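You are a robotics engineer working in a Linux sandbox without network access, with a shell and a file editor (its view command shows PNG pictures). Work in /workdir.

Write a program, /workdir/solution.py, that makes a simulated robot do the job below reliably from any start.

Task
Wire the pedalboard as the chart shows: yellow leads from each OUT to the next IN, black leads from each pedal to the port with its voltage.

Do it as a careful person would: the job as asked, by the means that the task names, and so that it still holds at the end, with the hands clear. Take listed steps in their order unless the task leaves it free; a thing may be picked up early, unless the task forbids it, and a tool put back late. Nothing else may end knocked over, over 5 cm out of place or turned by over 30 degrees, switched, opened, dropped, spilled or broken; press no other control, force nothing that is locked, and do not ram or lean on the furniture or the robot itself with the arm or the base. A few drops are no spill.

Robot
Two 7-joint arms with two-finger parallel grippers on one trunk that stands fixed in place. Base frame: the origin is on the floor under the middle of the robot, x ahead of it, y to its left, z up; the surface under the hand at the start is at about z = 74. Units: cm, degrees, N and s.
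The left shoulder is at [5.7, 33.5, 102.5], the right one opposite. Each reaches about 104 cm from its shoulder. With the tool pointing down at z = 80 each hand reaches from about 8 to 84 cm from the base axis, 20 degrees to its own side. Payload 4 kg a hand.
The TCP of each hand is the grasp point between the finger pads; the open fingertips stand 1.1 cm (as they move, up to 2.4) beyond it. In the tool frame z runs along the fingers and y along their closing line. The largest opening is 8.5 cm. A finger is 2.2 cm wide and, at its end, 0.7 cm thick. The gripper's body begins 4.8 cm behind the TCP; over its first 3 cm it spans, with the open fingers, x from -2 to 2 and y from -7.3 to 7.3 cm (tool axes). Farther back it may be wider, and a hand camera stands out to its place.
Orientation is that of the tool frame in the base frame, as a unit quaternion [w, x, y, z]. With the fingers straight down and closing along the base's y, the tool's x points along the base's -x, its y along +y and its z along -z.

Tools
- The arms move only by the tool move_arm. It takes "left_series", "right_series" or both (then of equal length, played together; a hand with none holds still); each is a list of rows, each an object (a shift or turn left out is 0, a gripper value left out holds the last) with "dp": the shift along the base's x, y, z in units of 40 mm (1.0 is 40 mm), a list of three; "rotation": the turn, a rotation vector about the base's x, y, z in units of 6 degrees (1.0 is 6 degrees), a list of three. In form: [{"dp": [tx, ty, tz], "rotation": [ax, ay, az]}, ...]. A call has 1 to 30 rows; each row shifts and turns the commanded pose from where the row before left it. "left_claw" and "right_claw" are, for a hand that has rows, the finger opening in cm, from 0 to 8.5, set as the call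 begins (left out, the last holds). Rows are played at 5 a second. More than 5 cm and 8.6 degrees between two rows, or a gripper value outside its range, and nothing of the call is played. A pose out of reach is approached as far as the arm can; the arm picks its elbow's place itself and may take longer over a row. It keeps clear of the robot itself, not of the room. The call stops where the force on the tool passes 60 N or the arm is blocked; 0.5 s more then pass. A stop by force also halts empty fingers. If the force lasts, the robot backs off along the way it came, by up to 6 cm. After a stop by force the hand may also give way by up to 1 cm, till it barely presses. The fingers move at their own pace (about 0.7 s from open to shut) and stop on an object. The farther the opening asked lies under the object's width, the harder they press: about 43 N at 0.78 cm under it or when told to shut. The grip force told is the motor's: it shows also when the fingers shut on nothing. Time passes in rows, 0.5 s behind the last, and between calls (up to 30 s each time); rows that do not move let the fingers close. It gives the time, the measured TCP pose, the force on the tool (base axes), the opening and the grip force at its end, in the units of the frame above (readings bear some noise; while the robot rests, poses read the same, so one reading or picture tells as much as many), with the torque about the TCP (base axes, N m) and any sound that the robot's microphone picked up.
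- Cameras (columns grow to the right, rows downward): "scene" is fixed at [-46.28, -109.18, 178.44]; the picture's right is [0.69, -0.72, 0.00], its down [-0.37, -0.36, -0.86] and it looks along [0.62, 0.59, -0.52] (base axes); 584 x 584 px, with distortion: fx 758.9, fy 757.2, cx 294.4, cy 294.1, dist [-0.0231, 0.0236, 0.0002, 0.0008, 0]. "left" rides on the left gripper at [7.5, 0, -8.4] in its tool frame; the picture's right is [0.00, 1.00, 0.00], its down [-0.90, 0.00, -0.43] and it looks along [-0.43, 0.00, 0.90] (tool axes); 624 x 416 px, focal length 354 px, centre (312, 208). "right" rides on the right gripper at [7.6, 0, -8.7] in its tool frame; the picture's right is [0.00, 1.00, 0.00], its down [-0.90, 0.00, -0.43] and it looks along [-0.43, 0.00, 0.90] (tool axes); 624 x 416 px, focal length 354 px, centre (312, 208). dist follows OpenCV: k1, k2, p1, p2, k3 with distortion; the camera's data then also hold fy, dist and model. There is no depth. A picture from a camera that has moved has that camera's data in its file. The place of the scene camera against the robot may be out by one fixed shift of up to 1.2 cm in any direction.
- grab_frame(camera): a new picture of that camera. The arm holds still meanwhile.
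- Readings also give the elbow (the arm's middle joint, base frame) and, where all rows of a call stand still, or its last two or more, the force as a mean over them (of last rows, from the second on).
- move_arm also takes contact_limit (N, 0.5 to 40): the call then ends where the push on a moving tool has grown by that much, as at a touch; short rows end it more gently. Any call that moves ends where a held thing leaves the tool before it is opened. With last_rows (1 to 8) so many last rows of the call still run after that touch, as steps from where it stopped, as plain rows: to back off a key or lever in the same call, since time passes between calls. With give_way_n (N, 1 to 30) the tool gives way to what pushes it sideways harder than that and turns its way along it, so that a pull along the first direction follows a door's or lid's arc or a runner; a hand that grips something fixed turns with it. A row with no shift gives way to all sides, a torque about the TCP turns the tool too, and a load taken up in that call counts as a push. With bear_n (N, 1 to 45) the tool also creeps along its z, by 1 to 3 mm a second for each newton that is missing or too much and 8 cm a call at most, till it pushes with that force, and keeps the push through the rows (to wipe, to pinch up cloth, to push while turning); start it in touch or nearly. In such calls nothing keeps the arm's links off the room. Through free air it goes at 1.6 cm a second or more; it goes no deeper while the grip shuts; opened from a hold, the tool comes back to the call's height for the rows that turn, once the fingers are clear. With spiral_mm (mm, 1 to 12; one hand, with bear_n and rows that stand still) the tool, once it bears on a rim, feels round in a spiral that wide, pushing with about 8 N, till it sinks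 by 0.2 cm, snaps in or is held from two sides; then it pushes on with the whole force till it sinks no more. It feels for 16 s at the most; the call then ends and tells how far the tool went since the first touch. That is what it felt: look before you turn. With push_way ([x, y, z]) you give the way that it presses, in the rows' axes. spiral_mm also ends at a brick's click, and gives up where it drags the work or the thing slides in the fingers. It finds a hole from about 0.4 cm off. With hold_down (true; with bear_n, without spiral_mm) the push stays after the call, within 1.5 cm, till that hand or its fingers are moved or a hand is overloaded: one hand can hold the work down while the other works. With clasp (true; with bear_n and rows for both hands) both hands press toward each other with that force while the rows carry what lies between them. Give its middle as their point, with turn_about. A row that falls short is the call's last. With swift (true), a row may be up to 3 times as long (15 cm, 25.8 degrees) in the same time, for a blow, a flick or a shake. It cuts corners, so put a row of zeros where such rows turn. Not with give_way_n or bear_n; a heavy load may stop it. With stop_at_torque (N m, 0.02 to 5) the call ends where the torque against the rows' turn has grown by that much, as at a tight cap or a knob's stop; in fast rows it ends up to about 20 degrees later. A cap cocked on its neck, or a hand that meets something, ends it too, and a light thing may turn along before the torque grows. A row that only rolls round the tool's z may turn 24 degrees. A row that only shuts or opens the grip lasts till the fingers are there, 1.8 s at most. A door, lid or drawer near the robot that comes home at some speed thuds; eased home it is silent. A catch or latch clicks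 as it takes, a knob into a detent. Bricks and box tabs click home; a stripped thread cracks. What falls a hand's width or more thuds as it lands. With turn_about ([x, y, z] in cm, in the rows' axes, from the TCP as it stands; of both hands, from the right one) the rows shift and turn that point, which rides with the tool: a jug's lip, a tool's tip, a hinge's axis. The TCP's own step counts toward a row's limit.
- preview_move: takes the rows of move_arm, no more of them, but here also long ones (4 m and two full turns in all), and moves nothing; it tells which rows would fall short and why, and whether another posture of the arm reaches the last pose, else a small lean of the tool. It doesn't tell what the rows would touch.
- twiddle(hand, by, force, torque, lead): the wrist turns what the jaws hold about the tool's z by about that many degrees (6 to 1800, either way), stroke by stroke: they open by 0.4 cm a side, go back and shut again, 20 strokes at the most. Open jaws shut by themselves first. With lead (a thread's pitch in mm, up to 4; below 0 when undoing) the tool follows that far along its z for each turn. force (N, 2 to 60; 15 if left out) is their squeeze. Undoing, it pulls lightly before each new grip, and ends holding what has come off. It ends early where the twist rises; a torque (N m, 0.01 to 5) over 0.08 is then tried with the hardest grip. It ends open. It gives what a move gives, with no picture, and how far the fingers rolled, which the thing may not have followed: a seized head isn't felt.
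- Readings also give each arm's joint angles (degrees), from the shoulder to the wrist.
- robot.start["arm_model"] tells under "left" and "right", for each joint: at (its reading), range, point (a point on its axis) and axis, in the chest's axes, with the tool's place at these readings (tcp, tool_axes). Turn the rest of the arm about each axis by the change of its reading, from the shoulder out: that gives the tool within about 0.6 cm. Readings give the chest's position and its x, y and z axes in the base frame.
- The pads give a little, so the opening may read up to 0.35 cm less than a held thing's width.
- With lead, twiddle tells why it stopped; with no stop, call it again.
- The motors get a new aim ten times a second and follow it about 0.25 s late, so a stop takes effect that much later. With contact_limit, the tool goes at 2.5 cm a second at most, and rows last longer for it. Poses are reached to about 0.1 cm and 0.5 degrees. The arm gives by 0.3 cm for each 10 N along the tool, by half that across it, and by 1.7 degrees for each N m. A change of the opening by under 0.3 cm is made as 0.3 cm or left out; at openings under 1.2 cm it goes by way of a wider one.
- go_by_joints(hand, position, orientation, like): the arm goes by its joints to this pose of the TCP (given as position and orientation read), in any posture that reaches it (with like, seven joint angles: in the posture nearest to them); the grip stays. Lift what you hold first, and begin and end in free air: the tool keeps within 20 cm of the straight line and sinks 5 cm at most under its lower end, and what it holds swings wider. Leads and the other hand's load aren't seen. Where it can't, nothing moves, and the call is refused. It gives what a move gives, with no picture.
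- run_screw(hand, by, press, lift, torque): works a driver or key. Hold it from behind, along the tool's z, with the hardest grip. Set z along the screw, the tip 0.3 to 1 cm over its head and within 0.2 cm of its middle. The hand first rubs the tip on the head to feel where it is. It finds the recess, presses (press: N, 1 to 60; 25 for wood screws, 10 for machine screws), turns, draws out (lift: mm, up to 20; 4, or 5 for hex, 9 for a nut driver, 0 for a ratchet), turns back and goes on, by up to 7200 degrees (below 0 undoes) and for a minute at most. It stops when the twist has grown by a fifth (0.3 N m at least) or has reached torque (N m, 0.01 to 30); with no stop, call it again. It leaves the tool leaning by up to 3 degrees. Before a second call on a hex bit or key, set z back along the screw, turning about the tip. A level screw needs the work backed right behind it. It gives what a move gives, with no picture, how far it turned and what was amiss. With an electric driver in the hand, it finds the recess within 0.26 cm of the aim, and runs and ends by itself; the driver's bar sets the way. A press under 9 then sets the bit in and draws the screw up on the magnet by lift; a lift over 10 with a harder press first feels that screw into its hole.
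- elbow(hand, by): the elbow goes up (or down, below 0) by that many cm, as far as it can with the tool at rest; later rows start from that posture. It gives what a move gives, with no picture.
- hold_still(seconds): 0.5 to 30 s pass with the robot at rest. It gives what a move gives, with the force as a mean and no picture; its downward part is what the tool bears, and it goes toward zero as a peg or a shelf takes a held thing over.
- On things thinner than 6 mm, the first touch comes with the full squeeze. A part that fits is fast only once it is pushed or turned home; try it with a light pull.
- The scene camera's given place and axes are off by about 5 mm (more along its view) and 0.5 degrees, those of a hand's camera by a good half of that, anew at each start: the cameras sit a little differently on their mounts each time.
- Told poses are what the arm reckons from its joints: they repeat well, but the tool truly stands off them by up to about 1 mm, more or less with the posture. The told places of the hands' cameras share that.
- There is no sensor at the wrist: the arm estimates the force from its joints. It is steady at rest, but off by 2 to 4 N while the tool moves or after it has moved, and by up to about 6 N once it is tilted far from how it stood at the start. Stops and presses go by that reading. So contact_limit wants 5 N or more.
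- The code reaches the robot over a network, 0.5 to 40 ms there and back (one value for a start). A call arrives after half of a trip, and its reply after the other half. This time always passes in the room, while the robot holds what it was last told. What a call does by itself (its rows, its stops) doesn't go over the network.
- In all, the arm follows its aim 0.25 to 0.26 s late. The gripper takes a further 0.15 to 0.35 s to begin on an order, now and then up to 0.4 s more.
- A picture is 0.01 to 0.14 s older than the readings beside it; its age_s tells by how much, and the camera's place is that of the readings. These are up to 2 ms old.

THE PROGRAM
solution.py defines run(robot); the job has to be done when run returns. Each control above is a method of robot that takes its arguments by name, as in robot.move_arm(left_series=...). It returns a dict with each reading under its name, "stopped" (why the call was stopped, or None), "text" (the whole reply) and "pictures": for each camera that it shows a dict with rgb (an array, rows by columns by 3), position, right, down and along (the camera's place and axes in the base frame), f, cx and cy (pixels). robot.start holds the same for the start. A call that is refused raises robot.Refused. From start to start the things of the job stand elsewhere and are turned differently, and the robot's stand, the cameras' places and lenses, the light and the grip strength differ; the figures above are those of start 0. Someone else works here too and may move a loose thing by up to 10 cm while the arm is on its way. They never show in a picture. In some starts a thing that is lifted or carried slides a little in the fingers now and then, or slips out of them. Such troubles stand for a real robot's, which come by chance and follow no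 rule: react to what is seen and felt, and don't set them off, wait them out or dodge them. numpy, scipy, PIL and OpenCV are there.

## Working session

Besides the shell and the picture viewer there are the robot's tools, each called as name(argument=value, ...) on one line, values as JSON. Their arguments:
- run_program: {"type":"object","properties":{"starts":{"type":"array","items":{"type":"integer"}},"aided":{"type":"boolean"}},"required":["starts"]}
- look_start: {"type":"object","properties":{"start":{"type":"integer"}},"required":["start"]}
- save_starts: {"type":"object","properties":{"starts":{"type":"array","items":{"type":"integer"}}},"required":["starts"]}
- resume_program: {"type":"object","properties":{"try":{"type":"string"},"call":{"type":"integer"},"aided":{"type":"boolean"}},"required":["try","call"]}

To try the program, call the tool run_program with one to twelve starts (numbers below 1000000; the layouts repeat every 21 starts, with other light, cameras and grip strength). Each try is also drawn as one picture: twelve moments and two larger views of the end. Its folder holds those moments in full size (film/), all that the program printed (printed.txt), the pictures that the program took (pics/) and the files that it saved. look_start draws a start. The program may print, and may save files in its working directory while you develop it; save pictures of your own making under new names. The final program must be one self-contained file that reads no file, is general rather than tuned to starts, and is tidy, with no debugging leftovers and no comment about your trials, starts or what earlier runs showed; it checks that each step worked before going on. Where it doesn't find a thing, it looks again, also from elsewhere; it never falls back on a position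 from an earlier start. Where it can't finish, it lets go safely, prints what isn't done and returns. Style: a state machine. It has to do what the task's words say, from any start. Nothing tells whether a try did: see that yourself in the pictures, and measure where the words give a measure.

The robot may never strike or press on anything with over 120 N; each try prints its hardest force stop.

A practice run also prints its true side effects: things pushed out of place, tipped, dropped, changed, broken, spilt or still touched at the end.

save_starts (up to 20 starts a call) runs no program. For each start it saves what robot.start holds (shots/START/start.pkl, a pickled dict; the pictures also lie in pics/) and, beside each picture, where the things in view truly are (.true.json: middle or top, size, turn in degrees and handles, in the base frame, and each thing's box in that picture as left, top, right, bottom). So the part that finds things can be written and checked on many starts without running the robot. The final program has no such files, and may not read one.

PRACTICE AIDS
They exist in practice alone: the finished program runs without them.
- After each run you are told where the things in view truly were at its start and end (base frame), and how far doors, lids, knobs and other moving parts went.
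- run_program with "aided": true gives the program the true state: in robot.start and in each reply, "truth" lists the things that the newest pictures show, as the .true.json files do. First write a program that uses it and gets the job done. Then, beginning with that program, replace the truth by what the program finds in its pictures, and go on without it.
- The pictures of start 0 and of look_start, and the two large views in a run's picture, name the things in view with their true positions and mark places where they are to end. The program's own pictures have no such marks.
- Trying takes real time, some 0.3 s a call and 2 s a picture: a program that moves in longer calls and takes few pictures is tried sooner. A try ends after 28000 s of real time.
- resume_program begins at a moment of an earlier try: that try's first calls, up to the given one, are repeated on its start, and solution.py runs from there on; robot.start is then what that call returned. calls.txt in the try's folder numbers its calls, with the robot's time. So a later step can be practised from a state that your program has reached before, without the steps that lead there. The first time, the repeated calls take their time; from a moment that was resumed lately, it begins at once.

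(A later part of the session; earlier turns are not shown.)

```bash
cd /workdir && ls -la . src dev tmp | head -100 && wc -l src/* dev/* && cat src/a_head.py src/b_geom.py
```

```text
.:
total 116
drwxr-xr-x  9 agent agent  4096 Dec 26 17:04 .
drwxr-xr-x 22 root  root   4096 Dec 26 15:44 ..
drwxr-xr-x  2 agent agent  4096 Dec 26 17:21 dev
drwxr-xr-x  2 agent agent  4096 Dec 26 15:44 pics
drwxr-xr-x 19 agent agent  4096 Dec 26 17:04 runs
drwxr-xr-x 23 agent agent  4096 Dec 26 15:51 shots
-rw-r--r--  1 agent agent 78375 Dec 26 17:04 solution.py
drwxr-xr-x  2 agent agent  4096 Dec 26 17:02 src
drwxr-xr-x  3 agent agent  4096 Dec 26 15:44 start0
drwxr-xr-x  2 agent agent  4096 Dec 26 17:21 tmp

dev:
total 52
drwxr-xr-x 2 agent agent 4096 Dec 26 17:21 .
drwxr-xr-x 9 agent agent 4096 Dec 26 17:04 ..
-rw-r--r-- 1 agent agent  369 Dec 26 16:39 build.py
-rw-r--r-- 1 agent agent 1384 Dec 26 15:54 e1.py
-rw-r--r-- 1 agent agent 1596 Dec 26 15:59 e2.py
-rw-r--r-- 1 agent agent  880 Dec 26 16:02 e3.py
-rw-r--r-- 1 agent agent 1373 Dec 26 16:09 e4.py
-rw-r--r-- 1 agent agent 2283 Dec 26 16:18 e5.py
-rw-r--r-- 1 agent agent 1234 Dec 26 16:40 g1.py
-rw-r--r-- 1 agent agent 7104 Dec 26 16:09 lib0.py
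-rw-r--r-- 1 agent agent 5478 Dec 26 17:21 spy.py

src:
total 96
drwxr-xr-x 2 agent agent  4096 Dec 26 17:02 .
drwxr-xr-x 9 agent agent  4096 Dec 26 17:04 ..
-rw-r--r-- 1 agent agent   912 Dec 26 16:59 a_head.py
-rw-r--r-- 1 agent agent  5469 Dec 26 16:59 b_geom.py
-rw-r--r-- 1 agent agent  6979 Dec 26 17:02 c_arms.py
-rw-r--r-- 1 agent agent 13675 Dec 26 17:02 d_board.py
-rw-r--r-- 1 agent agent 16812 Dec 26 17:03 e_leads.py
-rw-r--r-- 1 agent agent 17481 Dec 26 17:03 f_plan.py
-rw-r--r-- 1 agent agent 11597 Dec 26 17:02 g_job.py

tmp:
total 32924
drwxr-xr-x 2 agent agent    4096 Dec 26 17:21 .
drwxr-xr-x 9 agent agent    4096 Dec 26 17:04 ..
-rw-r--r-- 1 agent agent    2479 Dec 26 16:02 ba.py
-rw-r--r-- 1 agent agent    2011 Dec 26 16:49 dat.py
-rw-r--r-- 1 agent agent    2287 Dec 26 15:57 geo.py
-rw-r--r-- 1 agent agent    1487 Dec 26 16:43 kin.py
-rw-r--r-- 1 agent agent    1140 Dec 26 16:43 kin2.py
-rw-r--r-- 1 agent agent     822 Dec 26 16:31 lab.py
-rw-r--r-- 1 agent agent    1014 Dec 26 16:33 lay.py
-rw-r--r-- 1 agent agent    1315 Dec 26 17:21 lg.py
-rw-r--r-- 1 agent agent     611 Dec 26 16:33 m2.py
-rw-r--r-- 1 agent agent 3429640 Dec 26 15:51 m_left_0.png
-rw-r--r-- 1 agent agent 1101808 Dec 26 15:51 m_left_18.png
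-rw-r--r-- 1 agent agent 3089587 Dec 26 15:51 m_left_9.png
-rw-r--r-- 1 agent agent 3391720 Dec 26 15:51 m_right_0.png
-rw-r--r-- 1 agent agent 1109844 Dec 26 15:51 m_right_18.png
-rw-r--r-- 1 agent agent 3448351 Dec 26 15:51 m_right_9.png
-rw-r--r-- 1 agent agent 3146799 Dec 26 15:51 m_scene_0.png
-rw-r--r-- 1 agent agent 3083013 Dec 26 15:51 m_scene_12.png
-rw-r--r-- 1 agent agent 1478770 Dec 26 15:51 m_scene_18.png
-rw-r--r-- 1 agent agent 3139806 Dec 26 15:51 m_scene_6.png
-rw-r--r-- 1 agent agent     818 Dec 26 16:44 mm.py
-rw-r--r-- 1 agent agent     490 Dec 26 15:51 mont.py
-rw-r--r-- 1 agent agent     723 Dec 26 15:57 mp.py
-rw-r--r-- 1 agent agent    1469 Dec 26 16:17 pan.py
-rw-r--r-- 1 agent agent     781 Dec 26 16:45 t_cal.py
-rw-r--r-- 1 agent agent     568 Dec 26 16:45 t_ch.py
-rw-r--r-- 1 agent agent     950 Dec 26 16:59 t_lead.py
-rw-r--r-- 1 agent agent     656 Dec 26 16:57 t_ledge.py
-rw-r--r-- 1 agent agent     661 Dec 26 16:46 t_or.py
-rw-r--r-- 1 agent agent    1227 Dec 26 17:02 t_plan.py
-rw-r--r-- 1 agent agent     367 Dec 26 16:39 t_rough.py
-rw-r--r-- 1 agent agent     505 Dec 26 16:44 t_sock.py
-rw-r--r-- 1 agent agent     679 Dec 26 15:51 tr.py
-rw-r--r-- 1 agent agent 3023814 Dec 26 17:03 v.png
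-rw-r--r-- 1 agent agent 4141154 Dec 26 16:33 v2.png
-rw-r--r-- 1 agent agent     586 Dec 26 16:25 zoom.py
   24 src/a_head.py
  146 src/b_geom.py
  143 src/c_arms.py
  259 src/d_board.py
  332 src/e_leads.py
  327 src/f_plan.py
  257 src/g_job.py
    6 dev/build.py
   30 dev/e1.py
   28 dev/e2.py
   19 dev/e3.py
   28 dev/e4.py
   37 dev/e5.py
   20 dev/g1.py
  127 dev/lib0.py
   64 dev/spy.py
 1847 total
"""Wire a pedalboard: patch leads along the chart's signal chain, power leads to the matching ports.

The program is a state machine (see Job). It finds the board, calibrates the hand cameras on its
sockets and reads their labels and the chart. Then it surveys the leads and moves one plug at a time,
checking each step, until every link is made. Lengths are in cm, angles in degrees, forces in N.
Places are given in the board's frame: u into the sockets, v to the left along them, h over the table.
"""
import itertools
import math
from dataclasses import dataclass, replace
from enum import Enum, auto
from functools import cached_property

import cv2
import numpy as np
from scipy.optimize import least_squares
from scipy.spatial import cKDTree
from scipy.spatial.transform import Rotation

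HANDS = ("left", "right")
SIDE = {"left": 1.0, "right": -1.0}
INWARD, LEFTWARD, UP = np.eye(3)
ROUGH_TABLE_Z = 74.0


# ---------------------------------------------------------------- geometry

def heading(yaw, pitch=0.0):
    """Unit vector(s) that point along yaw and rise by pitch."""
    yaw, pitch = np.broadcast_arrays(np.radians(yaw), np.radians(pitch))
    return np.stack([np.cos(yaw) * np.cos(pitch), np.sin(yaw) * np.cos(pitch), np.sin(pitch)], -1)


def bearing(vector):
    return np.degrees(np.arctan2(vector[..., 1], vector[..., 0]))


def wrap(angle, around=0.0):
    return around + (angle - around + 180.0) % 360.0 - 180.0


def unit(vector):
    return vector / np.maximum(np.linalg.norm(vector, axis=-1, keepdims=True), 1e-9)


def gap(a, b):
    """Level distance between points."""
    return np.linalg.norm((np.asarray(a) - np.asarray(b))[..., :2], axis=-1)


def lifted(points, height):
    """The points at another height."""
    return points + (height - points[..., 2:]) * UP


def grid(corner, down, across, rows, columns):
    """Points in rows and columns on a plane."""
    return corner + np.arange(rows)[:, None, None] * down + np.arange(columns)[None, :, None] * across


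def peak_offset(before, peak, after):
    """Where a parabola through three samples peaks, from the middle one."""
    return 0.5 * (before - after) / min(before - 2 * peak + after, -1e-9)


FINGERS_DOWN = np.diag([-1.0, 1.0, -1.0])


@dataclass(frozen=True)
class Pose:
    """A TCP pose: fingers down and leaning toward yaw by tilt, camera behind; roll leans the wrist right."""
    place: np.ndarray
    yaw: float = 0.0
    tilt: float = 0.0
    roll: float = 0.0

    @classmethod
    def of(cls, place, axes):
        yaw, roll, pitch = Rotation.from_matrix(axes @ FINGERS_DOWN).as_euler("ZXY", degrees=True)
        return cls(np.array(place, float), yaw, -pitch, roll)

    @cached_property
    def axes(self):
        return Rotation.from_euler("ZXY", [self.yaw, self.roll, -self.tilt], degrees=True).as_matrix() @ FINGERS_DOWN

    @property
    def angles(self):
        return np.array([self.yaw, self.tilt, self.roll])

    def shifted(self, by):
        return replace(self, place=self.place + by)

    def at_height(self, height):
        return replace(self, place=lifted(self.place, height))

    def toward(self, other, share):
        return Pose(self.place + share * (other.place - self.place),
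                    *(self.angles + share * (other.angles - self.angles)))


@dataclass
class Frame:
    """Where the board's frame stands in the base frame, as one arm reckons it."""
    origin: np.ndarray
    yaw: float

    @property
    def axes(self):
        return np.array([heading(self.yaw), heading(self.yaw + 90.0), UP])

    def base(self, points):
        return self.origin + np.asarray(points, float) @ self.axes

    def local(self, points):
        return (np.asarray(points, float) - self.origin) @ self.axes.T


# ---------------------------------------------------------------- pictures

class Picture:
    """A picture of a hand camera, with the camera's place in the board's frame."""

    def __init__(self, hand, data, opening, frame, mount):
        self.hand, self.opening = hand, opening
        self.rgb = np.asarray(data["rgb"], np.float32)
        self.told_eye = np.array(data["position"], float)
        self.told_axes = np.array([data["right"], data["down"], data["along"]], float)
        self.focal = float(data["f"])
        self.centre = np.array([data["cx"], data["cy"]]) - 0.5
        self.locate(frame, mount)

    def locate(self, frame, mount):
        """Place the camera; mount is its correction (shift, turn) in its own axes."""
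        self.eye = frame.local(self.told_eye + mount[:3] @ self.told_axes)
        self.axes = Rotation.from_rotvec(mount[3:], degrees=True).as_matrix() @ self.told_axes @ frame.axes.T

    def project(self, points):
        seen = (points - self.eye) @ self.axes.T
        return seen[..., :2] / np.maximum(seen[..., 2:], 1e-3) * self.focal + self.centre

    def ground(self, pixels, height):
        """Where the rays of pixels reach a height."""
        rays = (pixels - self.centre) / self.focal @ self.axes[:2] + self.axes[2]
        return self.eye + rays * (height - self.eye[2]) / np.minimum(rays[..., 2:], -1e-3)

    def sample(self, image, points):
        """The image's values at a grid (rows by columns) of points."""
        pixels = np.clip(self.project(points), -9, 9999).astype(np.float32)
        return cv2.remap(image, pixels, None, cv2.INTER_LINEAR, borderMode=cv2.BORDER_REPLICATE)

    def shows(self, points):
        """Whether points lie inside the picture and clear of the hand's own fingers."""
        pixels = self.project(points)
        column, row = pixels[..., 0], pixels[..., 1]
        inside = (column > 2) & (row > 2) & (column < self.rgb.shape[1] - 3) & (row < self.rgb.shape[0] - 3)
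        aside = np.abs(column - self.centre[0])
        fingertip = 14.5 * self.opening
        return inside & ((row < 238 + 0.35 * np.maximum(aside - fingertip - 60, 0)) | (aside < 0.8 * fingertip - 8))


def colour_masks(rgb):
    """Where a picture has the colour of each box on the board."""
    total = rgb.sum(-1) + 1.0
    red, green, blue = np.moveaxis(rgb, -1, 0) / total
    lit = total > 90
    return {"red": lit & (red > 0.57) & (green < 0.25),
            "blue": lit & (blue > 0.42) & (red < 0.23),
            "green": lit & (green > 0.44) & (red < 0.33),
            "brown": lit & (red > 0.46) & (green > 0.25) & (green < 0.34) & (total < 380)}
```

```bash
cd /workdir && cat src/c_arms.py src/g_job.py
```

```text
# ---------------------------------------------------------------- the arms

FAST, TURN_PACE = 4.5, 7.5          # cm and degrees for one row
WRIST_BACK = 30.95                  # from the TCP to the wrist's centre
WRIST_REACH = (27.0, 71.5)          # from the shoulder
CAMERA_PLACE, CAMERA_PITCH = np.array([7.5, 0.0, -8.4]), 25.5
WORK_POSTURE = [-56, 39, -92, 91, -140, -94, -36]       # elbow out, wrist free to turn both ways
ELBOW_SWING = 55.0                  # outward from its highest place


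def other(hand):
    return HANDS[hand == "left"]


class Arms:
    """The robot's controls, in the board's frame."""

    def __init__(self, robot):
        self.robot = robot
        self.reading = dict(robot.start)
        self.frames = {hand: Frame(ROUGH_TABLE_Z * UP, 0.0) for hand in HANDS}
        self.mounts = {hand: np.zeros(6) for hand in HANDS}
        chest = np.array(robot.start["chest position"])
        self.shoulders = {hand: chest + robot.start["arm_model"][hand]["point"][1] for hand in HANDS}
        self.sounds = []

    def take(self, reply):
        self.reading.update(reply)
        self.sounds += [line for line in reply["text"].splitlines() if line.startswith("heard")]
        return not reply["stopped"]

    def heard(self, sound):
        """Whether that sound came since it was last asked for."""
        before = len(self.sounds)
        self.sounds = [line for line in self.sounds if sound not in line]
        return len(self.sounds) < before

    def pose(self, hand):
        w, x, y, z = self.reading[hand + "_orientation"]
        frame = self.frames[hand]
        return Pose.of(frame.local(self.reading[hand + "_position"]),
                       frame.axes @ Rotation.from_quat([x, y, z, w]).as_matrix())

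    def opening(self, hand):
        return self.reading[hand + "_opening"]

    def shoulder(self, hand):
        return self.frames[hand].local(self.shoulders[hand])

    def rest(self, hand):
        """A pose out of the other arm's way."""
        frame = self.frames[hand]
        return Pose(frame.local([42.0, SIDE[hand] * 44.0, 110.0]), -frame.yaw, 5.0)

    def picture(self, hand):
        data = self.robot.grab_frame(camera=hand)["pictures"][hand]
        return Picture(hand, data, self.opening(hand), self.frames[hand], self.mounts[hand])

    def slack(self, hand, places, ways):
        """How far the wrist stays inside its reach with the TCP at places and the fingers along ways."""
        distance = np.linalg.norm(places - WRIST_BACK * ways - self.shoulder(hand), axis=-1)
        return np.minimum(distance - WRIST_REACH[0], WRIST_REACH[1] - distance)

    def within_reach(self, hand, pose):
        return self.slack(hand, pose.place, pose.axes[:, 2]) > 1.0 and abs(pose.yaw) < 170.0

    def rows(self, hand, path, pace, turn_pace=TURN_PACE):
        """Rows that take the hand from where it is through the poses of a path."""
        axes, now, rows = self.frames[hand].axes, self.pose(hand), []
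        for goal in path:
            steps = math.ceil(max(np.linalg.norm(goal.place - now.place) / pace,
                                  np.linalg.norm(goal.angles - now.angles) / turn_pace, 1e-3))
            poses = [now.toward(goal, step / steps) for step in range(steps + 1)]
            for a, b in zip(poses, poses[1:]):
                turn = Rotation.from_matrix(b.axes @ a.axes.T).as_rotvec(degrees=True)
                rows.append({"dp": ((b.place - a.place) @ axes / 4).tolist(), "rotation": (turn @ axes / 6).tolist()})
            now = goal
        return rows

    @staticmethod
    def series(rows):
        """Each hand's rows as the arguments of as many calls as they need."""
        count = max(map(len, rows.values()))
        return [{hand + "_series": (own + [{}] * count)[first:min(first + 30, count)] for hand, own in rows.items()}
                for first in range(0, count, 30)]

    def play(self, rows, **options):
        """Play each hand's rows together; False if a call was stopped."""
        return all(self.take(self.robot.move_arm(**series, **options)) for series in self.series(rows))

    def move(self, paths, pace=FAST, **options):
        """Move the hands along their paths; True if each got to its end."""
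        return (self.play({hand: self.rows(hand, path, pace) for hand, path in paths.items()}, **options)
                and all(np.linalg.norm(self.pose(hand).place - path[-1].place) < 1.0 for hand, path in paths.items()))

    def nudge(self, hand, shift, steps=1, **options):
        """Shift the hand's aim, whatever holds the hand off it."""
        return self.play({hand: [{"dp": (shift @ self.frames[hand].axes / 4 / steps).tolist()}] * steps}, **options)

    def press(self, hand, force, **options):
        """Push toward the sockets with a force."""
        return self.play({hand: [{}] * 3}, bear_n=force, push_way=self.frames[hand].axes[0].tolist(), **options)

    def grip(self, hand, opening):
        self.play({hand: [{}]}, **{hand + "_claw": float(opening)})

    def can_follow(self, paths):
        """Whether the arms can follow the paths from their present postures."""
        rows = {hand: self.rows(hand, path, pace=40.0, turn_pace=45.0) for hand, path in paths.items()}
        return "fall short" not in self.robot.preview_move(**self.series(rows)[0])["text"]

    def take_work_posture(self, hand):
        """Go by the joints to a high pose from which the wrist can turn both ways."""
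        for x, y, z in ((44.0, 36.0, 106.0), (42.0, 30.0, 110.0), (38.0, 42.0, 112.0)):
            try:
                return self.take(self.robot.go_by_joints(hand=hand, position=[x, SIDE[hand] * y, z],
                                                         orientation=[0, 0, 1, 0], like=WORK_POSTURE))
            except self.robot.Refused:
                continue
        return False

    def mind_elbow(self, hand):
        """Bring the elbow back to its place at the side if it has drifted."""
        pose, shoulder = self.pose(hand), self.shoulder(hand)
        line = unit(pose.place - WRIST_BACK * pose.axes[:, 2] - shoulder)
        top = unit(UP - line[2] * line)
        upper_arm = self.frames[hand].local(self.reading[hand + "_elbow"]) - shoulder
        high, out = upper_arm @ top, SIDE[hand] * upper_arm @ np.cross(top, line)
        swing = math.degrees(math.atan2(out, high))
        if swing < 10.0:
            self.take_work_posture(hand)
        elif abs(swing - ELBOW_SWING) > 14.0:
            rise = top[2] * (math.hypot(high, out) * math.cos(math.radians(ELBOW_SWING)) - high)
            self.take(self.robot.elbow(hand=hand, by=float(rise)))


def viewpoint(target, yaw, tilt, distance, below=0.0):
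    """The pose that has a target at a distance from the camera, so many degrees nearer than the picture's middle."""
    pose = Pose(np.zeros(3), yaw, tilt)
    ray = heading(yaw, tilt + CAMERA_PITCH - below - 90.0)
    return pose.shifted(target - distance * ray - pose.axes @ CAMERA_PLACE)


# ---------------------------------------------------------------- the job

class State(Enum):
    POSTURE = auto()
    FIND_BOARD = auto()
    READ_SOCKETS = auto()
    READ_CHART = auto()
    SURVEY = auto()
    PLAN = auto()
    LOOK = auto()
    GRASP = auto()
    CARRY = auto()
    INSERT = auto()
    LAY_DOWN = auto()
    LET_GO = auto()
    INSPECT = auto()
    FINISH = auto()
    DONE = auto()


MOVE_BUDGET = 70
TIDY_BUDGET = 9                     # moves for one link after which other leads are left where they lie
CARRY_PACE = 3.0
SEAT_FORCE = 18.0


class Job:
    """The state machine: each state is a method that does one step, checks it and names the next state."""

    def __init__(self, robot):
        self.arms = Arms(robot)
        self.sockets = self.board = self.move = self.planner = None
        self.links = []
        self.seated = set()         # sockets that hold a plug
        self.doubtful = set()       # sockets to look at closely
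        self.setbacks = []          # moves that failed
        self.tried = []             # for each move begun, the link that it served

    def run(self):
        state = State.POSTURE
        while state is not State.DONE:
            state = self.step(state)

    def step(self, state):
        return getattr(self, state.name.lower())()

    @property
    def open_links(self):
        return [link for link in self.links if not link.sockets <= self.seated]

    def kind_in(self, socket):
        return next(link.kind for link in self.links if socket in link.sockets)

    def pictures_from(self, choices):
        """A picture by each hand from the first of its poses that it reaches."""
        paths = {}
        for hand, poses in choices.items():
            for pose in poses:
                if self.arms.within_reach(hand, pose):
                    paths[hand] = [pose]
                    break
        if paths and not self.arms.move(paths):
            for hand, path in paths.items():
                self.arms.move({hand: path})
        return [self.arms.picture(hand) for hand in paths]

    def set_back(self, state=State.LET_GO):
        self.setbacks.append(self.move)
        return state

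    # ------------------------------------------------------------ getting to know the board

    def posture(self):
        for hand in HANDS:
            self.arms.take_work_posture(hand)
        return State.FIND_BOARD

    def find_board(self):
        pictures = []
        for yaw in (0.0, 35.0, -30.0, 70.0):
            pictures += self.pictures_from({hand: [Pose(np.array([42.0, SIDE[hand] * 24.0, 38.0]), SIDE[hand] * yaw, 22.0)]
                                            for hand in HANDS})
            frame = rough_board(pictures)
            if frame:
                self.arms.frames = {hand: Frame(frame.origin + ROUGH_TABLE_Z * UP, frame.yaw) for hand in HANDS}
                return State.READ_SOCKETS
        return State.FINISH

    def read_sockets(self):
        """Look at the boxes' fronts from several sides, which also calibrates the cameras."""
        pictures = []
        for shift in (0.0, -6.0, 6.0):
            for v, yaw, tilt, distance in ((18, 0, 25, 32), (21, -35, 25, 25), (13, 0, 35, 24), (14, 35, 25, 25), (19, 0, 5, 28)):
                pictures += self.pictures_from({hand: [
                    viewpoint(np.array([0.0, SIDE[hand] * v + 2.0 + shift, SOCKET_H]), yaw, tilt + more / 2, distance + more)
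                    for more in (0, 4, 8, 12)] for hand in HANDS})
            calibrate(self.arms, pictures)
            self.sockets = name_sockets(calibrate(self.arms, pictures))
            if self.sockets:
                self.board = Board(self.sockets)
                return State.READ_CHART
        return State.FINISH

    def read_chart(self):
        for aside, distance in ((12.0, 48.0), (4.0, 55.0), (20.0, 44.0)):
            for picture in self.pictures_from({hand: [
                    viewpoint(np.array([25.0, self.board.middle + SIDE[hand] * aside, 12.0]), -SIDE[hand] * 10.0, 34.0,
                              distance + more, below=9.0) for more in (0, 10)] for hand in HANDS}):
                chain = chart_row(picture)
                if chain and chain[-1] == AMP:
                    self.links = list_links(self.sockets, chain)
                    return State.SURVEY
        return State.FINISH

    # ------------------------------------------------------------ seeing and deciding

    def survey(self):
        """Trace all leads from above, and from other places too while one is unclear."""
        pictures, views = [], []
        for shift in (0.0, 9.0, -12.0):
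            new = self.pictures_from({hand: [Pose(np.array([u, self.board.middle + v + shift, 41.0]), 0.0, tilt)
                                             for u, tilt in ((-25.0, 8.0), (-30.0, 12.0), (-36.0, 17.0), (-43.0, 22.0))]
                                      for hand, v in (("left", 19.0), ("right", -27.0))})
            pictures += new
            if not self.board.edges_known and not self.board.find_edges(pictures):
                continue
            views += [TopView(picture, self.board, (self.board.front / 2 + 4.0, picture.eye[1]),
                              (5.0 - self.board.front / 2, 47.0)) for picture in new]
            leads = [lead for kind in KINDS for lead in find_leads(
                views, kind, [socket for socket in self.sockets.values() if socket in self.seated and self.kind_in(socket) is kind],
                [link.sockets for link in self.links])]
            self.planner = Planner(self.arms, self.board, leads, self.setbacks)
            if self.is_as_expected(leads):
                break
        for hand in HANDS:
            self.arms.mind_elbow(hand)
        return State.PLAN if views else State.FINISH

    def is_as_expected(self, leads):
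        """Whether all leads were seen whole, and seated just where they were put."""
        expected = [link.sockets & self.seated for link in self.links]
        return (len(leads) == len(self.links) and all(plug.match for lead in leads for plug in lead.plugs)
                and all(sockets in [lead.sockets for lead in leads] for sockets in expected))

    def plan(self):
        links = self.open_links
        if not links or len(self.tried) >= MOVE_BUDGET:
            return State.FINISH
        self.tried.append(links[0])
        for move in self.planner.moves(links, tidy=self.tried.count(links[0]) <= TIDY_BUDGET):
            idle = other(move.hold.hand)
            if self.arms.can_follow({move.hold.hand: self.planner.path(move), idle: [self.arms.rest(idle)]}):
                self.move = move
                return State.LOOK
        return State.FINISH

    # ------------------------------------------------------------ one move

    def look(self):
        """Measure the piece from two places; it may have been moved meanwhile."""
        hand, piece = self.move.hold.hand, self.move.hold.piece
        alongs = np.arange(-2.4, 2.5, 0.3) if isinstance(piece, Plug) else [0.0]
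        views, sightings = [], []
        for index in range(2):
            paths = {hand: [self.move.taking(piece).looks(self.arms)[index]], other(hand): [self.arms.rest(other(hand))]}
            if not self.arms.move(paths, **{hand + "_claw": self.move.hold.opening}):
                return self.set_back()
            views.append(TopView(self.arms.picture(hand), self.board, piece.middle, (9.0, 9.0), cell=0.06))
            piece = views[-1].search(piece, alongs, np.arange(-3.0, 3.1, 0.2), range(-24, 25, 8))
            sightings.append(piece)
            if piece.match < 0.65:
                return self.set_back()
        piece = fit_piece(triangulate(views, sightings), views)
        if piece.middle[2] < piece.radius + 0.2 and abs(piece.pitch) < 4.0:
            piece = fit_piece(piece, views[1:], lying=True)
        self.move = self.move.taking(piece)
        return State.GRASP if piece.match > 0.7 and self.planner.is_clear(self.move) else self.set_back()

    def grasp(self):
        """Lower the open fingers round the piece, feeling for the table, and shut them."""
        hold, arms = self.move.hold, self.arms
        if not arms.move({hold.hand: [hold.backed_off(3.5), hold.pose.shifted(1.6 * UP)]}, pace=2.0):
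            return self.set_back()
        on_table = hold.bite < BITE
        aim = hold.pose.shifted(-0.45 * on_table * UP)
        stopped = not arms.play({hold.hand: arms.rows(hold.hand, [aim], pace=0.2)}, contact_limit=6.0)
        height = arms.pose(hold.hand).place[2]
        if height > hold.pose.place[2] + 0.25:
            return self.set_back()
        if on_table:
            arms.nudge(hold.hand, (TABLE_GAP + (0.0 if stopped else height - aim.place[2])) * UP)
        arms.grip(hold.hand, 0.0)
        return State.CARRY if self.is_held() else self.set_back()

    def is_held(self):
        hold = self.move.hold
        return -0.25 < self.arms.opening(hold.hand) - 2 * hold.piece.radius < 0.2

    def carry(self):
        hand, route = self.move.hold.hand, self.move.route()
        if route and not (self.arms.move({hand: route}, pace=CARRY_PACE) and self.is_held()):
            return self.set_back()
        return State.INSERT if self.move.socket else State.LAY_DOWN

    def insert(self):
        """Feel for the socket and push until the plug snaps home."""
        move, arms = self.move, self.arms
        hand, tip = move.hold.hand, move.hold.piece.kind.tip
        arms.heard("snap")
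        for rise in (0.0, 0.45, -0.45):
            if not (arms.move({hand: [move.plugged(tip + 0.5).shifted(rise * UP)]}, pace=0.6) and self.is_held()):
                break
            arms.press(hand, SEAT_FORCE, spiral_mm=4.0)
            home = arms.heard("snap")
            if not home and (move.plugged().place - arms.pose(hand).place)[0] < tip - 0.4:
                arms.press(hand, SEAT_FORCE + 6.0)
                home = arms.heard("snap")
            if home:
                self.seated.add(move.socket)
                self.doubtful.add(move.socket)
                return State.LET_GO
            pose = arms.pose(hand)
            arms.move({hand: [pose.shifted((move.plugged(tip + 0.6).place - pose.place)[0] * INWARD)]}, pace=0.5)
        self.set_back()
        self.move = replace(move, stations=[move.stations[-1], move.stations[-3]], socket=None)
        return State.CARRY if self.is_held() else State.LET_GO

    def lay_down(self):
        self.arms.move({self.move.hold.hand: [self.move.laid_down()]}, pace=1.5)
        return State.LET_GO

    def let_go(self):
        hold = self.move.hold
        if self.arms.opening(hold.hand) < hold.opening - 0.3:
            self.arms.grip(hold.hand, hold.opening - 0.1)
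        pose = self.arms.pose(hold.hand)
        self.arms.move({hold.hand: [pose.shifted(3.0 * UP - 0.3 * INWARD), pose.shifted(9.0 * UP - 2.0 * INWARD)]}, pace=2.0)
        return State.INSPECT if self.doubtful else State.SURVEY

    def inspect(self):
        hand, socket = self.move.hold.hand, self.doubtful.pop()
        self.pictures_from({hand: [viewpoint(socket.mouth - 1.5 * INWARD, 0.0, tilt, 21.0, below=10.0) for tilt in (12.0, 20.0, 28.0)]})
        return State.SURVEY

    def finish(self):
        self.arms.move({hand: [self.arms.rest(hand)] for hand in HANDS})
        if not self.links:
            print("Not done: the board, its sockets or the chart could not be read; nothing was wired.")
        for link in self.open_links:
            print(f"Not done: {link}.")
        return State.DONE


def run(robot):
    Job(robot).run()
```

```bash
cd /workdir && cat src/d_board.py
```

```text
# ---------------------------------------------------------------- the board and the chart

PEDALS, SUPPLY, AMP = ("red", "blue", "green"), "grey", "brown"
FRONT_COLOURS = {"red": (1.0, 0.31, 0.22), "blue": (0.45, 0.65, 1.0), "green": (0.53, 1.0, 0.51),
                 "grey": (1.0, 0.93, 0.84), "brown": (1.0, 0.61, 0.35)}
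BOARD_H, SOCKET_H = 2.2, 4.1


def box_feet(picture):
    """Points where a coloured box stands on the black board."""
    value = picture.rgb.max(-1)
    coloured = np.any(list(colour_masks(picture.rgb).values()), axis=0)
    solid = cv2.erode(coloured.astype(np.uint8), np.ones((2, 5), np.uint8)) > 0
    feet = solid[7:] & coloured[5:-2] & ~coloured[4:-3] & (value[1:-6] < 0.5 * value[7:])
    rows, columns = np.nonzero(feet)
    points = picture.ground(np.stack([columns, rows + 4.5], -1), BOARD_H)
    return points[picture.shows(points) & (gap(points, picture.eye) < 90)]


def rough_board(pictures):
    """The board's frame (in the pictures' frame) from the line of the boxes' fronts, or None."""
    points = np.vstack([box_feet(picture) for picture in pictures])
    if len(points) < 60:
        return None
    lines = []
    for yaw in np.arange(-85.0, 85.0):
        counts, edges = np.histogram(points @ heading(yaw), np.arange(-50.0, 200.0, 0.5))
        counts = np.convolve(counts, [1, 2, 2, 2, 1], "same")
        lines.append((counts.max(), yaw, edges[counts.argmax()] + 0.25))
    _, yaw, distance = max(lines)
    points = points[np.abs(points @ heading(yaw) - distance) < 1.5]
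    along = points @ heading(yaw + 90.0)
    first, last = np.percentile(along, [2, 98])
    if len(points) < 60 or last - first < 35:
        return None
    slope, distance = np.polyfit(along, points @ heading(yaw), 1)
    middle = (first + last) / 2
    return Frame((distance + slope * middle) * heading(yaw) + middle * heading(yaw + 90.0),
                 yaw - math.degrees(math.atan(slope)))


# The printed labels, one character for 0.125 cm.
VOLTAGES = ("9V", "12V", "18V")
LABEL_NAMES = ("IN", "OUT") + VOLTAGES
LABEL_PRINT = """\
                      |                      |                      |                      |                      |
      .. .+   +.      |  .++.  ..   ......++ |      +++ .+.  .+.    |   .+.   ++. ..   ..  |   .+.  .+++ ++   ++  |
      ++ +#+  #.      | +#++#+ .#   #++++#++.|     +#+#+.#+  +#     |  .##.  #++#..#.  ++  |  +##. .#++#..#.  ++  |
      ++ ++#. #.      | #+  .#..#   ++  +#   |     ++ .#.++  ++     |  ..#.  .  ++ #. .#.  |  ..#. .#. +. +. .#.  |
      ++ ++++ #.      |.#.   ++.#   #+  +#   |     ++.+#..#..#.     |    #.    .#. ++ .#   |    #.  ++++  ++ ++   |
      ++ ++.#.#.      |.#.   ++.#   #+  .#   |     .##+#. +.++      |    #.   +#.  .#.++   |    #+  ++++. .#.+.   |
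      ++ ++ ++#.      | ++  .#..#. .#.  .#   |      . +#  ++++      |    #.  .#.    +++.   |    ++ .#. ++  +++.   |
      ++ #+ .##.      | .#++#+  +#+#+.  +#   |     +#+#+  .##.      |  ..#+..#+...  +#+    |  .+#++.#++#+  +#+    |
      ++ +.  .+.      |  .++.    .+..   ..   |      +++    +.       |  +++++.+++++  .+.    |  +++++ .++.   .+.    |
                      |                      |                      |                      |                      |"""
FACE_CELL = 0.0625
LABELS = [cv2.resize(np.array([[" .+#".index(mark) for mark in line.split("|")[index]]
                               for line in LABEL_PRINT.splitlines()], np.float32),
                     None, fx=2, fy=2, interpolation=cv2.INTER_CUBIC) for index in range(len(LABEL_NAMES))]
LABEL_RISE = 1.45               # from a socket up to the middle of its label


@dataclass
class Sighting:
    """A socket in one picture."""
    picture: Picture
    pixel: np.ndarray
    v: float
    box: str
    label_match: np.ndarray

    @property
    def key(self):
        """What tells this socket from the others; a pedal has one power socket, whatever its voltage."""
        label = LABEL_NAMES[self.label_match.argmax()]
        return self.box, "power" if label in VOLTAGES and self.box != SUPPLY else label


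@dataclass(frozen=True)
class Socket:
    box: str
    label: str
    v: float

    def __str__(self):
        return f"{self.box} {self.label}"

    @property
    def mouth(self):
        return np.array([0.0, self.v, SOCKET_H])


def sight_sockets(picture):
    """Dark discs under a label on the boxes' fronts."""
    corner = np.array([0.0, picture.eye[1] + 32.0, SOCKET_H + 4.0])
    points = grid(corner, -FACE_CELL * UP, -FACE_CELL * LEFTWARD, 104, 1024)
    face, shown = picture.sample(picture.rgb, points), picture.shows(points)
    value = face.max(-1)
    radius = np.hypot(*np.mgrid[-10:11, -10:11]) * FACE_CELL
    disc = cv2.matchTemplate(value, np.clip((radius - 0.33) / 0.1 + 0.5, 0, 1).astype(np.float32), cv2.TM_CCOEFF_NORMED)
    disc = np.pad(disc, 10)
    print_match = [np.pad(cv2.matchTemplate(face.min(-1), label, cv2.TM_CCOEFF_NORMED), ((10, 9), (22, 21)))
                   for label in LABELS]
    sightings = []
    for row, column in np.argwhere((disc > 0.6) & (disc == cv2.dilate(disc, np.ones((15, 15), np.uint8)))):
        label_row = row - round(LABEL_RISE / FACE_CELL)
        if label_row < 10 or not shown[label_row - 8:row + 8, max(column - 20, 0):column + 21].all():
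            continue
        match = np.array([scores[label_row - 4:label_row + 5, column - 4:column + 5].max() for scores in print_match])
        colour = np.median(face[row - 6:row + 2, np.r_[column - 10:column - 8, column + 9:column + 11]], axis=(0, 1))
        if match.max() > 0.6 and value[row, column] < 0.7 * colour.max():
            place = (points[row, column] - FACE_CELL * peak_offset(*disc[row - 1:row + 2, column]) * UP
                     - FACE_CELL * peak_offset(*disc[row, column - 1:column + 2]) * LEFTWARD)
            box = min(FRONT_COLOURS, key=lambda name: np.linalg.norm(colour / colour.max() - FRONT_COLOURS[name]))
            sightings.append(Sighting(picture, picture.project(place), place[1], box, match))
    return sightings


MOUNT_SPREAD = np.array([0.4, 0.4, 0.8, 0.4, 0.4, 0.4])
PIXEL_SPREAD = 0.3
JACK_SPAN = 6.2                 # between a pedal's IN and OUT


def calibrate(arms, pictures):
    """Fit each arm's board frame, its camera's mount and the sockets' places to the pictures.

    Returns {key: (v, summed label match)} for the sockets that fit.
    """
    for picture in pictures:
        picture.locate(arms.frames[picture.hand], arms.mounts[picture.hand])
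    views = [view for view in map(sight_sockets, pictures) if view]
    sightings = [sighting for view in views for sighting in view]
    keys = sorted({sighting.key for sighting in sightings})
    if len(keys) < 4:
        return {}
    which = [[keys.index(sighting.key) for sighting in view] for view in views]
    pixels = np.array([sighting.pixel for sighting in sightings])
    jack_pairs = [(keys.index((pedal, "IN")), keys.index((pedal, "OUT"))) for pedal in PEDALS
                  if (pedal, "IN") in keys and (pedal, "OUT") in keys]

    def unpack(values):
        per_hand = dict(zip(HANDS, values[:20].reshape(2, 10)))
        frames = {hand: Frame(arms.frames[hand].base(own[:3]), arms.frames[hand].yaw + own[3])
                  for hand, own in per_hand.items()}
        return frames, {hand: own[4:] for hand, own in per_hand.items()}, values[20:]

    def misfit(values):
        frames, mounts, places = unpack(values)
        mouths, seen = np.outer(places, LEFTWARD) + SOCKET_H * UP, []
        for view, indices in zip(views, which):
            picture = view[0].picture
            picture.locate(frames[picture.hand], mounts[picture.hand])
            seen.append(picture.project(mouths[indices]))
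        left, right = (frames[hand] for hand in HANDS)
        spans = np.array([abs(places[a] - places[b]) for a, b in jack_pairs])
        return np.concatenate([(np.vstack(seen) - pixels).ravel() / PIXEL_SPREAD,
                               *(mounts[hand] / MOUNT_SPREAD for hand in HANDS), (spans - JACK_SPAN) / 0.003,
                               (left.origin - right.origin) / 0.3, [(left.yaw - right.yaw) / 0.2, values[1]]])

    guess = np.concatenate([*(np.append(np.zeros(4), arms.mounts[hand]) for hand in HANDS),
                            [np.median([s.v for s in sightings if s.key == key]) for key in keys]])
    fit = least_squares(misfit, guess, loss="soft_l1", f_scale=2.0)
    arms.frames, arms.mounts, places = unpack(fit.x)
    errors = np.linalg.norm(fit.fun[:pixels.size].reshape(-1, 2), axis=1) * PIXEL_SPREAD
    sockets = {}
    for key, v in zip(keys, places):
        matches = [s.label_match for s, error in zip(sightings, errors) if s.key == key and error < 2.0]
        if matches:
            sockets[key] = v, np.mean(matches, axis=0)
    return sockets


def chart_row(picture):
    """The colours of the chart's row of boxes from left to right, or None."""
    blobs = []
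    for colour, mask in colour_masks(picture.rgb).items():
        closed = cv2.morphologyEx(mask.astype(np.uint8), cv2.MORPH_CLOSE, np.ones((5, 5), np.uint8))
        boxes = cv2.connectedComponentsWithStats(closed)[2][1:]
        middles = boxes[:, :2] + boxes[:, 2:4] / 2
        blobs.append([(colour, box[2] * box[3], middle) for box, middle in zip(boxes, middles)
                      if 250 < box[4] < 4000 and picture.ground(middle, 6.0)[0] > 20.0])
    for row in itertools.product(*blobs):
        colours, areas, middles = zip(*sorted(row, key=lambda blob: -blob[2][0]))
        steps = np.diff(middles, axis=0)
        if max(areas) < 3 * min(areas) and np.abs(np.diff(steps, axis=0)).max() < 0.4 * np.abs(steps[:, 0]).min():
            return list(colours)
    return None


def name_sockets(found):
    """The sockets by box and label, each pedal with a voltage of its own; None if any is missing."""
    wanted = ([(pedal, label) for pedal in PEDALS for label in ("IN", "OUT", "power")]
              + [(SUPPLY, voltage) for voltage in VOLTAGES] + [(AMP, "IN")])
    if any(key not in found for key in wanted):
        return None
    voltages = max(itertools.permutations(VOLTAGES), key=lambda order: sum(
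        found[pedal, "power"][1][LABEL_NAMES.index(voltage)] for pedal, voltage in zip(PEDALS, order)))
    return {(box, label): Socket(box, voltages[PEDALS.index(box)] if label == "power" else label, found[box, label][0])
            for box, label in wanted}


class Board:
    """The boxes' shapes around the sockets that were found, and the table's edges."""

    def __init__(self, sockets):
        self.sockets = sockets
        middles = {box: np.mean([socket.v for socket in sockets.values() if socket.box == box]) for box in FRONT_COLOURS}
        self.middle = middles[SUPPLY]
        amp = middles[AMP]
        boxes = [((0, middles[pedal] - 4.6, BOARD_H), (11, middles[pedal] + 4.6, 6.5)) for pedal in PEDALS]
        boxes += [((5, middles[pedal] - 4.0, 6.5), (11, middles[pedal] + 4.0, 8.6)) for pedal in PEDALS]
        boxes += [((0, self.middle - 6.5, BOARD_H), (11, self.middle + 6.5, 6.5)),
                  ((0, amp - 11.6, BOARD_H), (11, amp + 3.0, 14.6)), ((-1.7, amp - 10.3, 3.5), (0, amp - 4.9, 5.7))]
        right, left = min(low[1] for low, _ in boxes) - 1.4, max(high[1] for _, high in boxes) + 1.4
        boxes += [((-0.4, right, 0.4), (13, left, BOARD_H)), ((3.5, right - 2.6, 0), (9, left + 2.6, 0.8))]
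        self.boxes = np.array(boxes, float)
        self.skin = np.vstack([box_skin(low, high) for low, high in self.boxes])
        self.front = self.right = self.left = None
        self.edges_known = False

    def clearance(self, points):
        """How far points are from the nearest box."""
        points = np.asarray(points)[..., None, :]
        outside = np.maximum(np.maximum(self.boxes[:, 0] - points, points - self.boxes[:, 1]), 0.0)
        return np.linalg.norm(outside, axis=-1).min(-1)

    def margin(self, points):
        """How far points are inside the table's edges."""
        u, v = points[..., 0], points[..., 1]
        return np.minimum(u - self.front, np.minimum(v - self.right, self.left - v))

    def find_edges(self, pictures):
        """Measure how far the table goes on; False if the pictures show too little of it."""
        self.front = -10.0 - table_reach(pictures, (-10.0, self.middle - 45.0), -INWARD, 90.0 * LEFTWARD)
        self.left, self.right = (
            self.middle + side * (30.0 + table_reach(pictures, (-2.0, self.middle + side * 30.0), side * LEFTWARD,
                                                     (self.front + 3.0) * INWARD)) for side in (1.0, -1.0))
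        self.edges_known = self.front < -14.0 and self.left - self.right > 90.0
        return self.edges_known


def box_skin(low, high):
    """Points about 1 cm apart on a box's front, top and sides."""
    points = np.stack(np.meshgrid(*(np.linspace(a, b, int(b - a) + 2) for a, b in zip(low, high))), -1).reshape(-1, 3)
    return points[(points[:, :2] == low[:2]).any(1) | (points[:, 1:] == high[1:]).any(1)]


def table_reach(pictures, corner, outward, across):
    """How far outward from a line on the table its colour ends, or the view of it."""
    points = grid(np.append(corner, 0.0), 0.2 * outward, across / 100, 250, 100)
    steps, shown = np.zeros((2, 247, 100), bool)
    for picture in pictures:
        colour, inside = np.log(picture.sample(picture.rgb, points) + 5.0), picture.shows(points)
        inside = inside[3:] & inside[:-3]
        steps |= inside & (np.abs(colour[3:] - colour[:-3]).max(-1) > 0.15)
        shown |= inside
    ends = (steps.sum(1) > 0.8 * shown.sum(1)) | (shown.mean(1) < 0.3)
    return 0.2 * (np.argmax(np.append(ends, True)) + 2)
```

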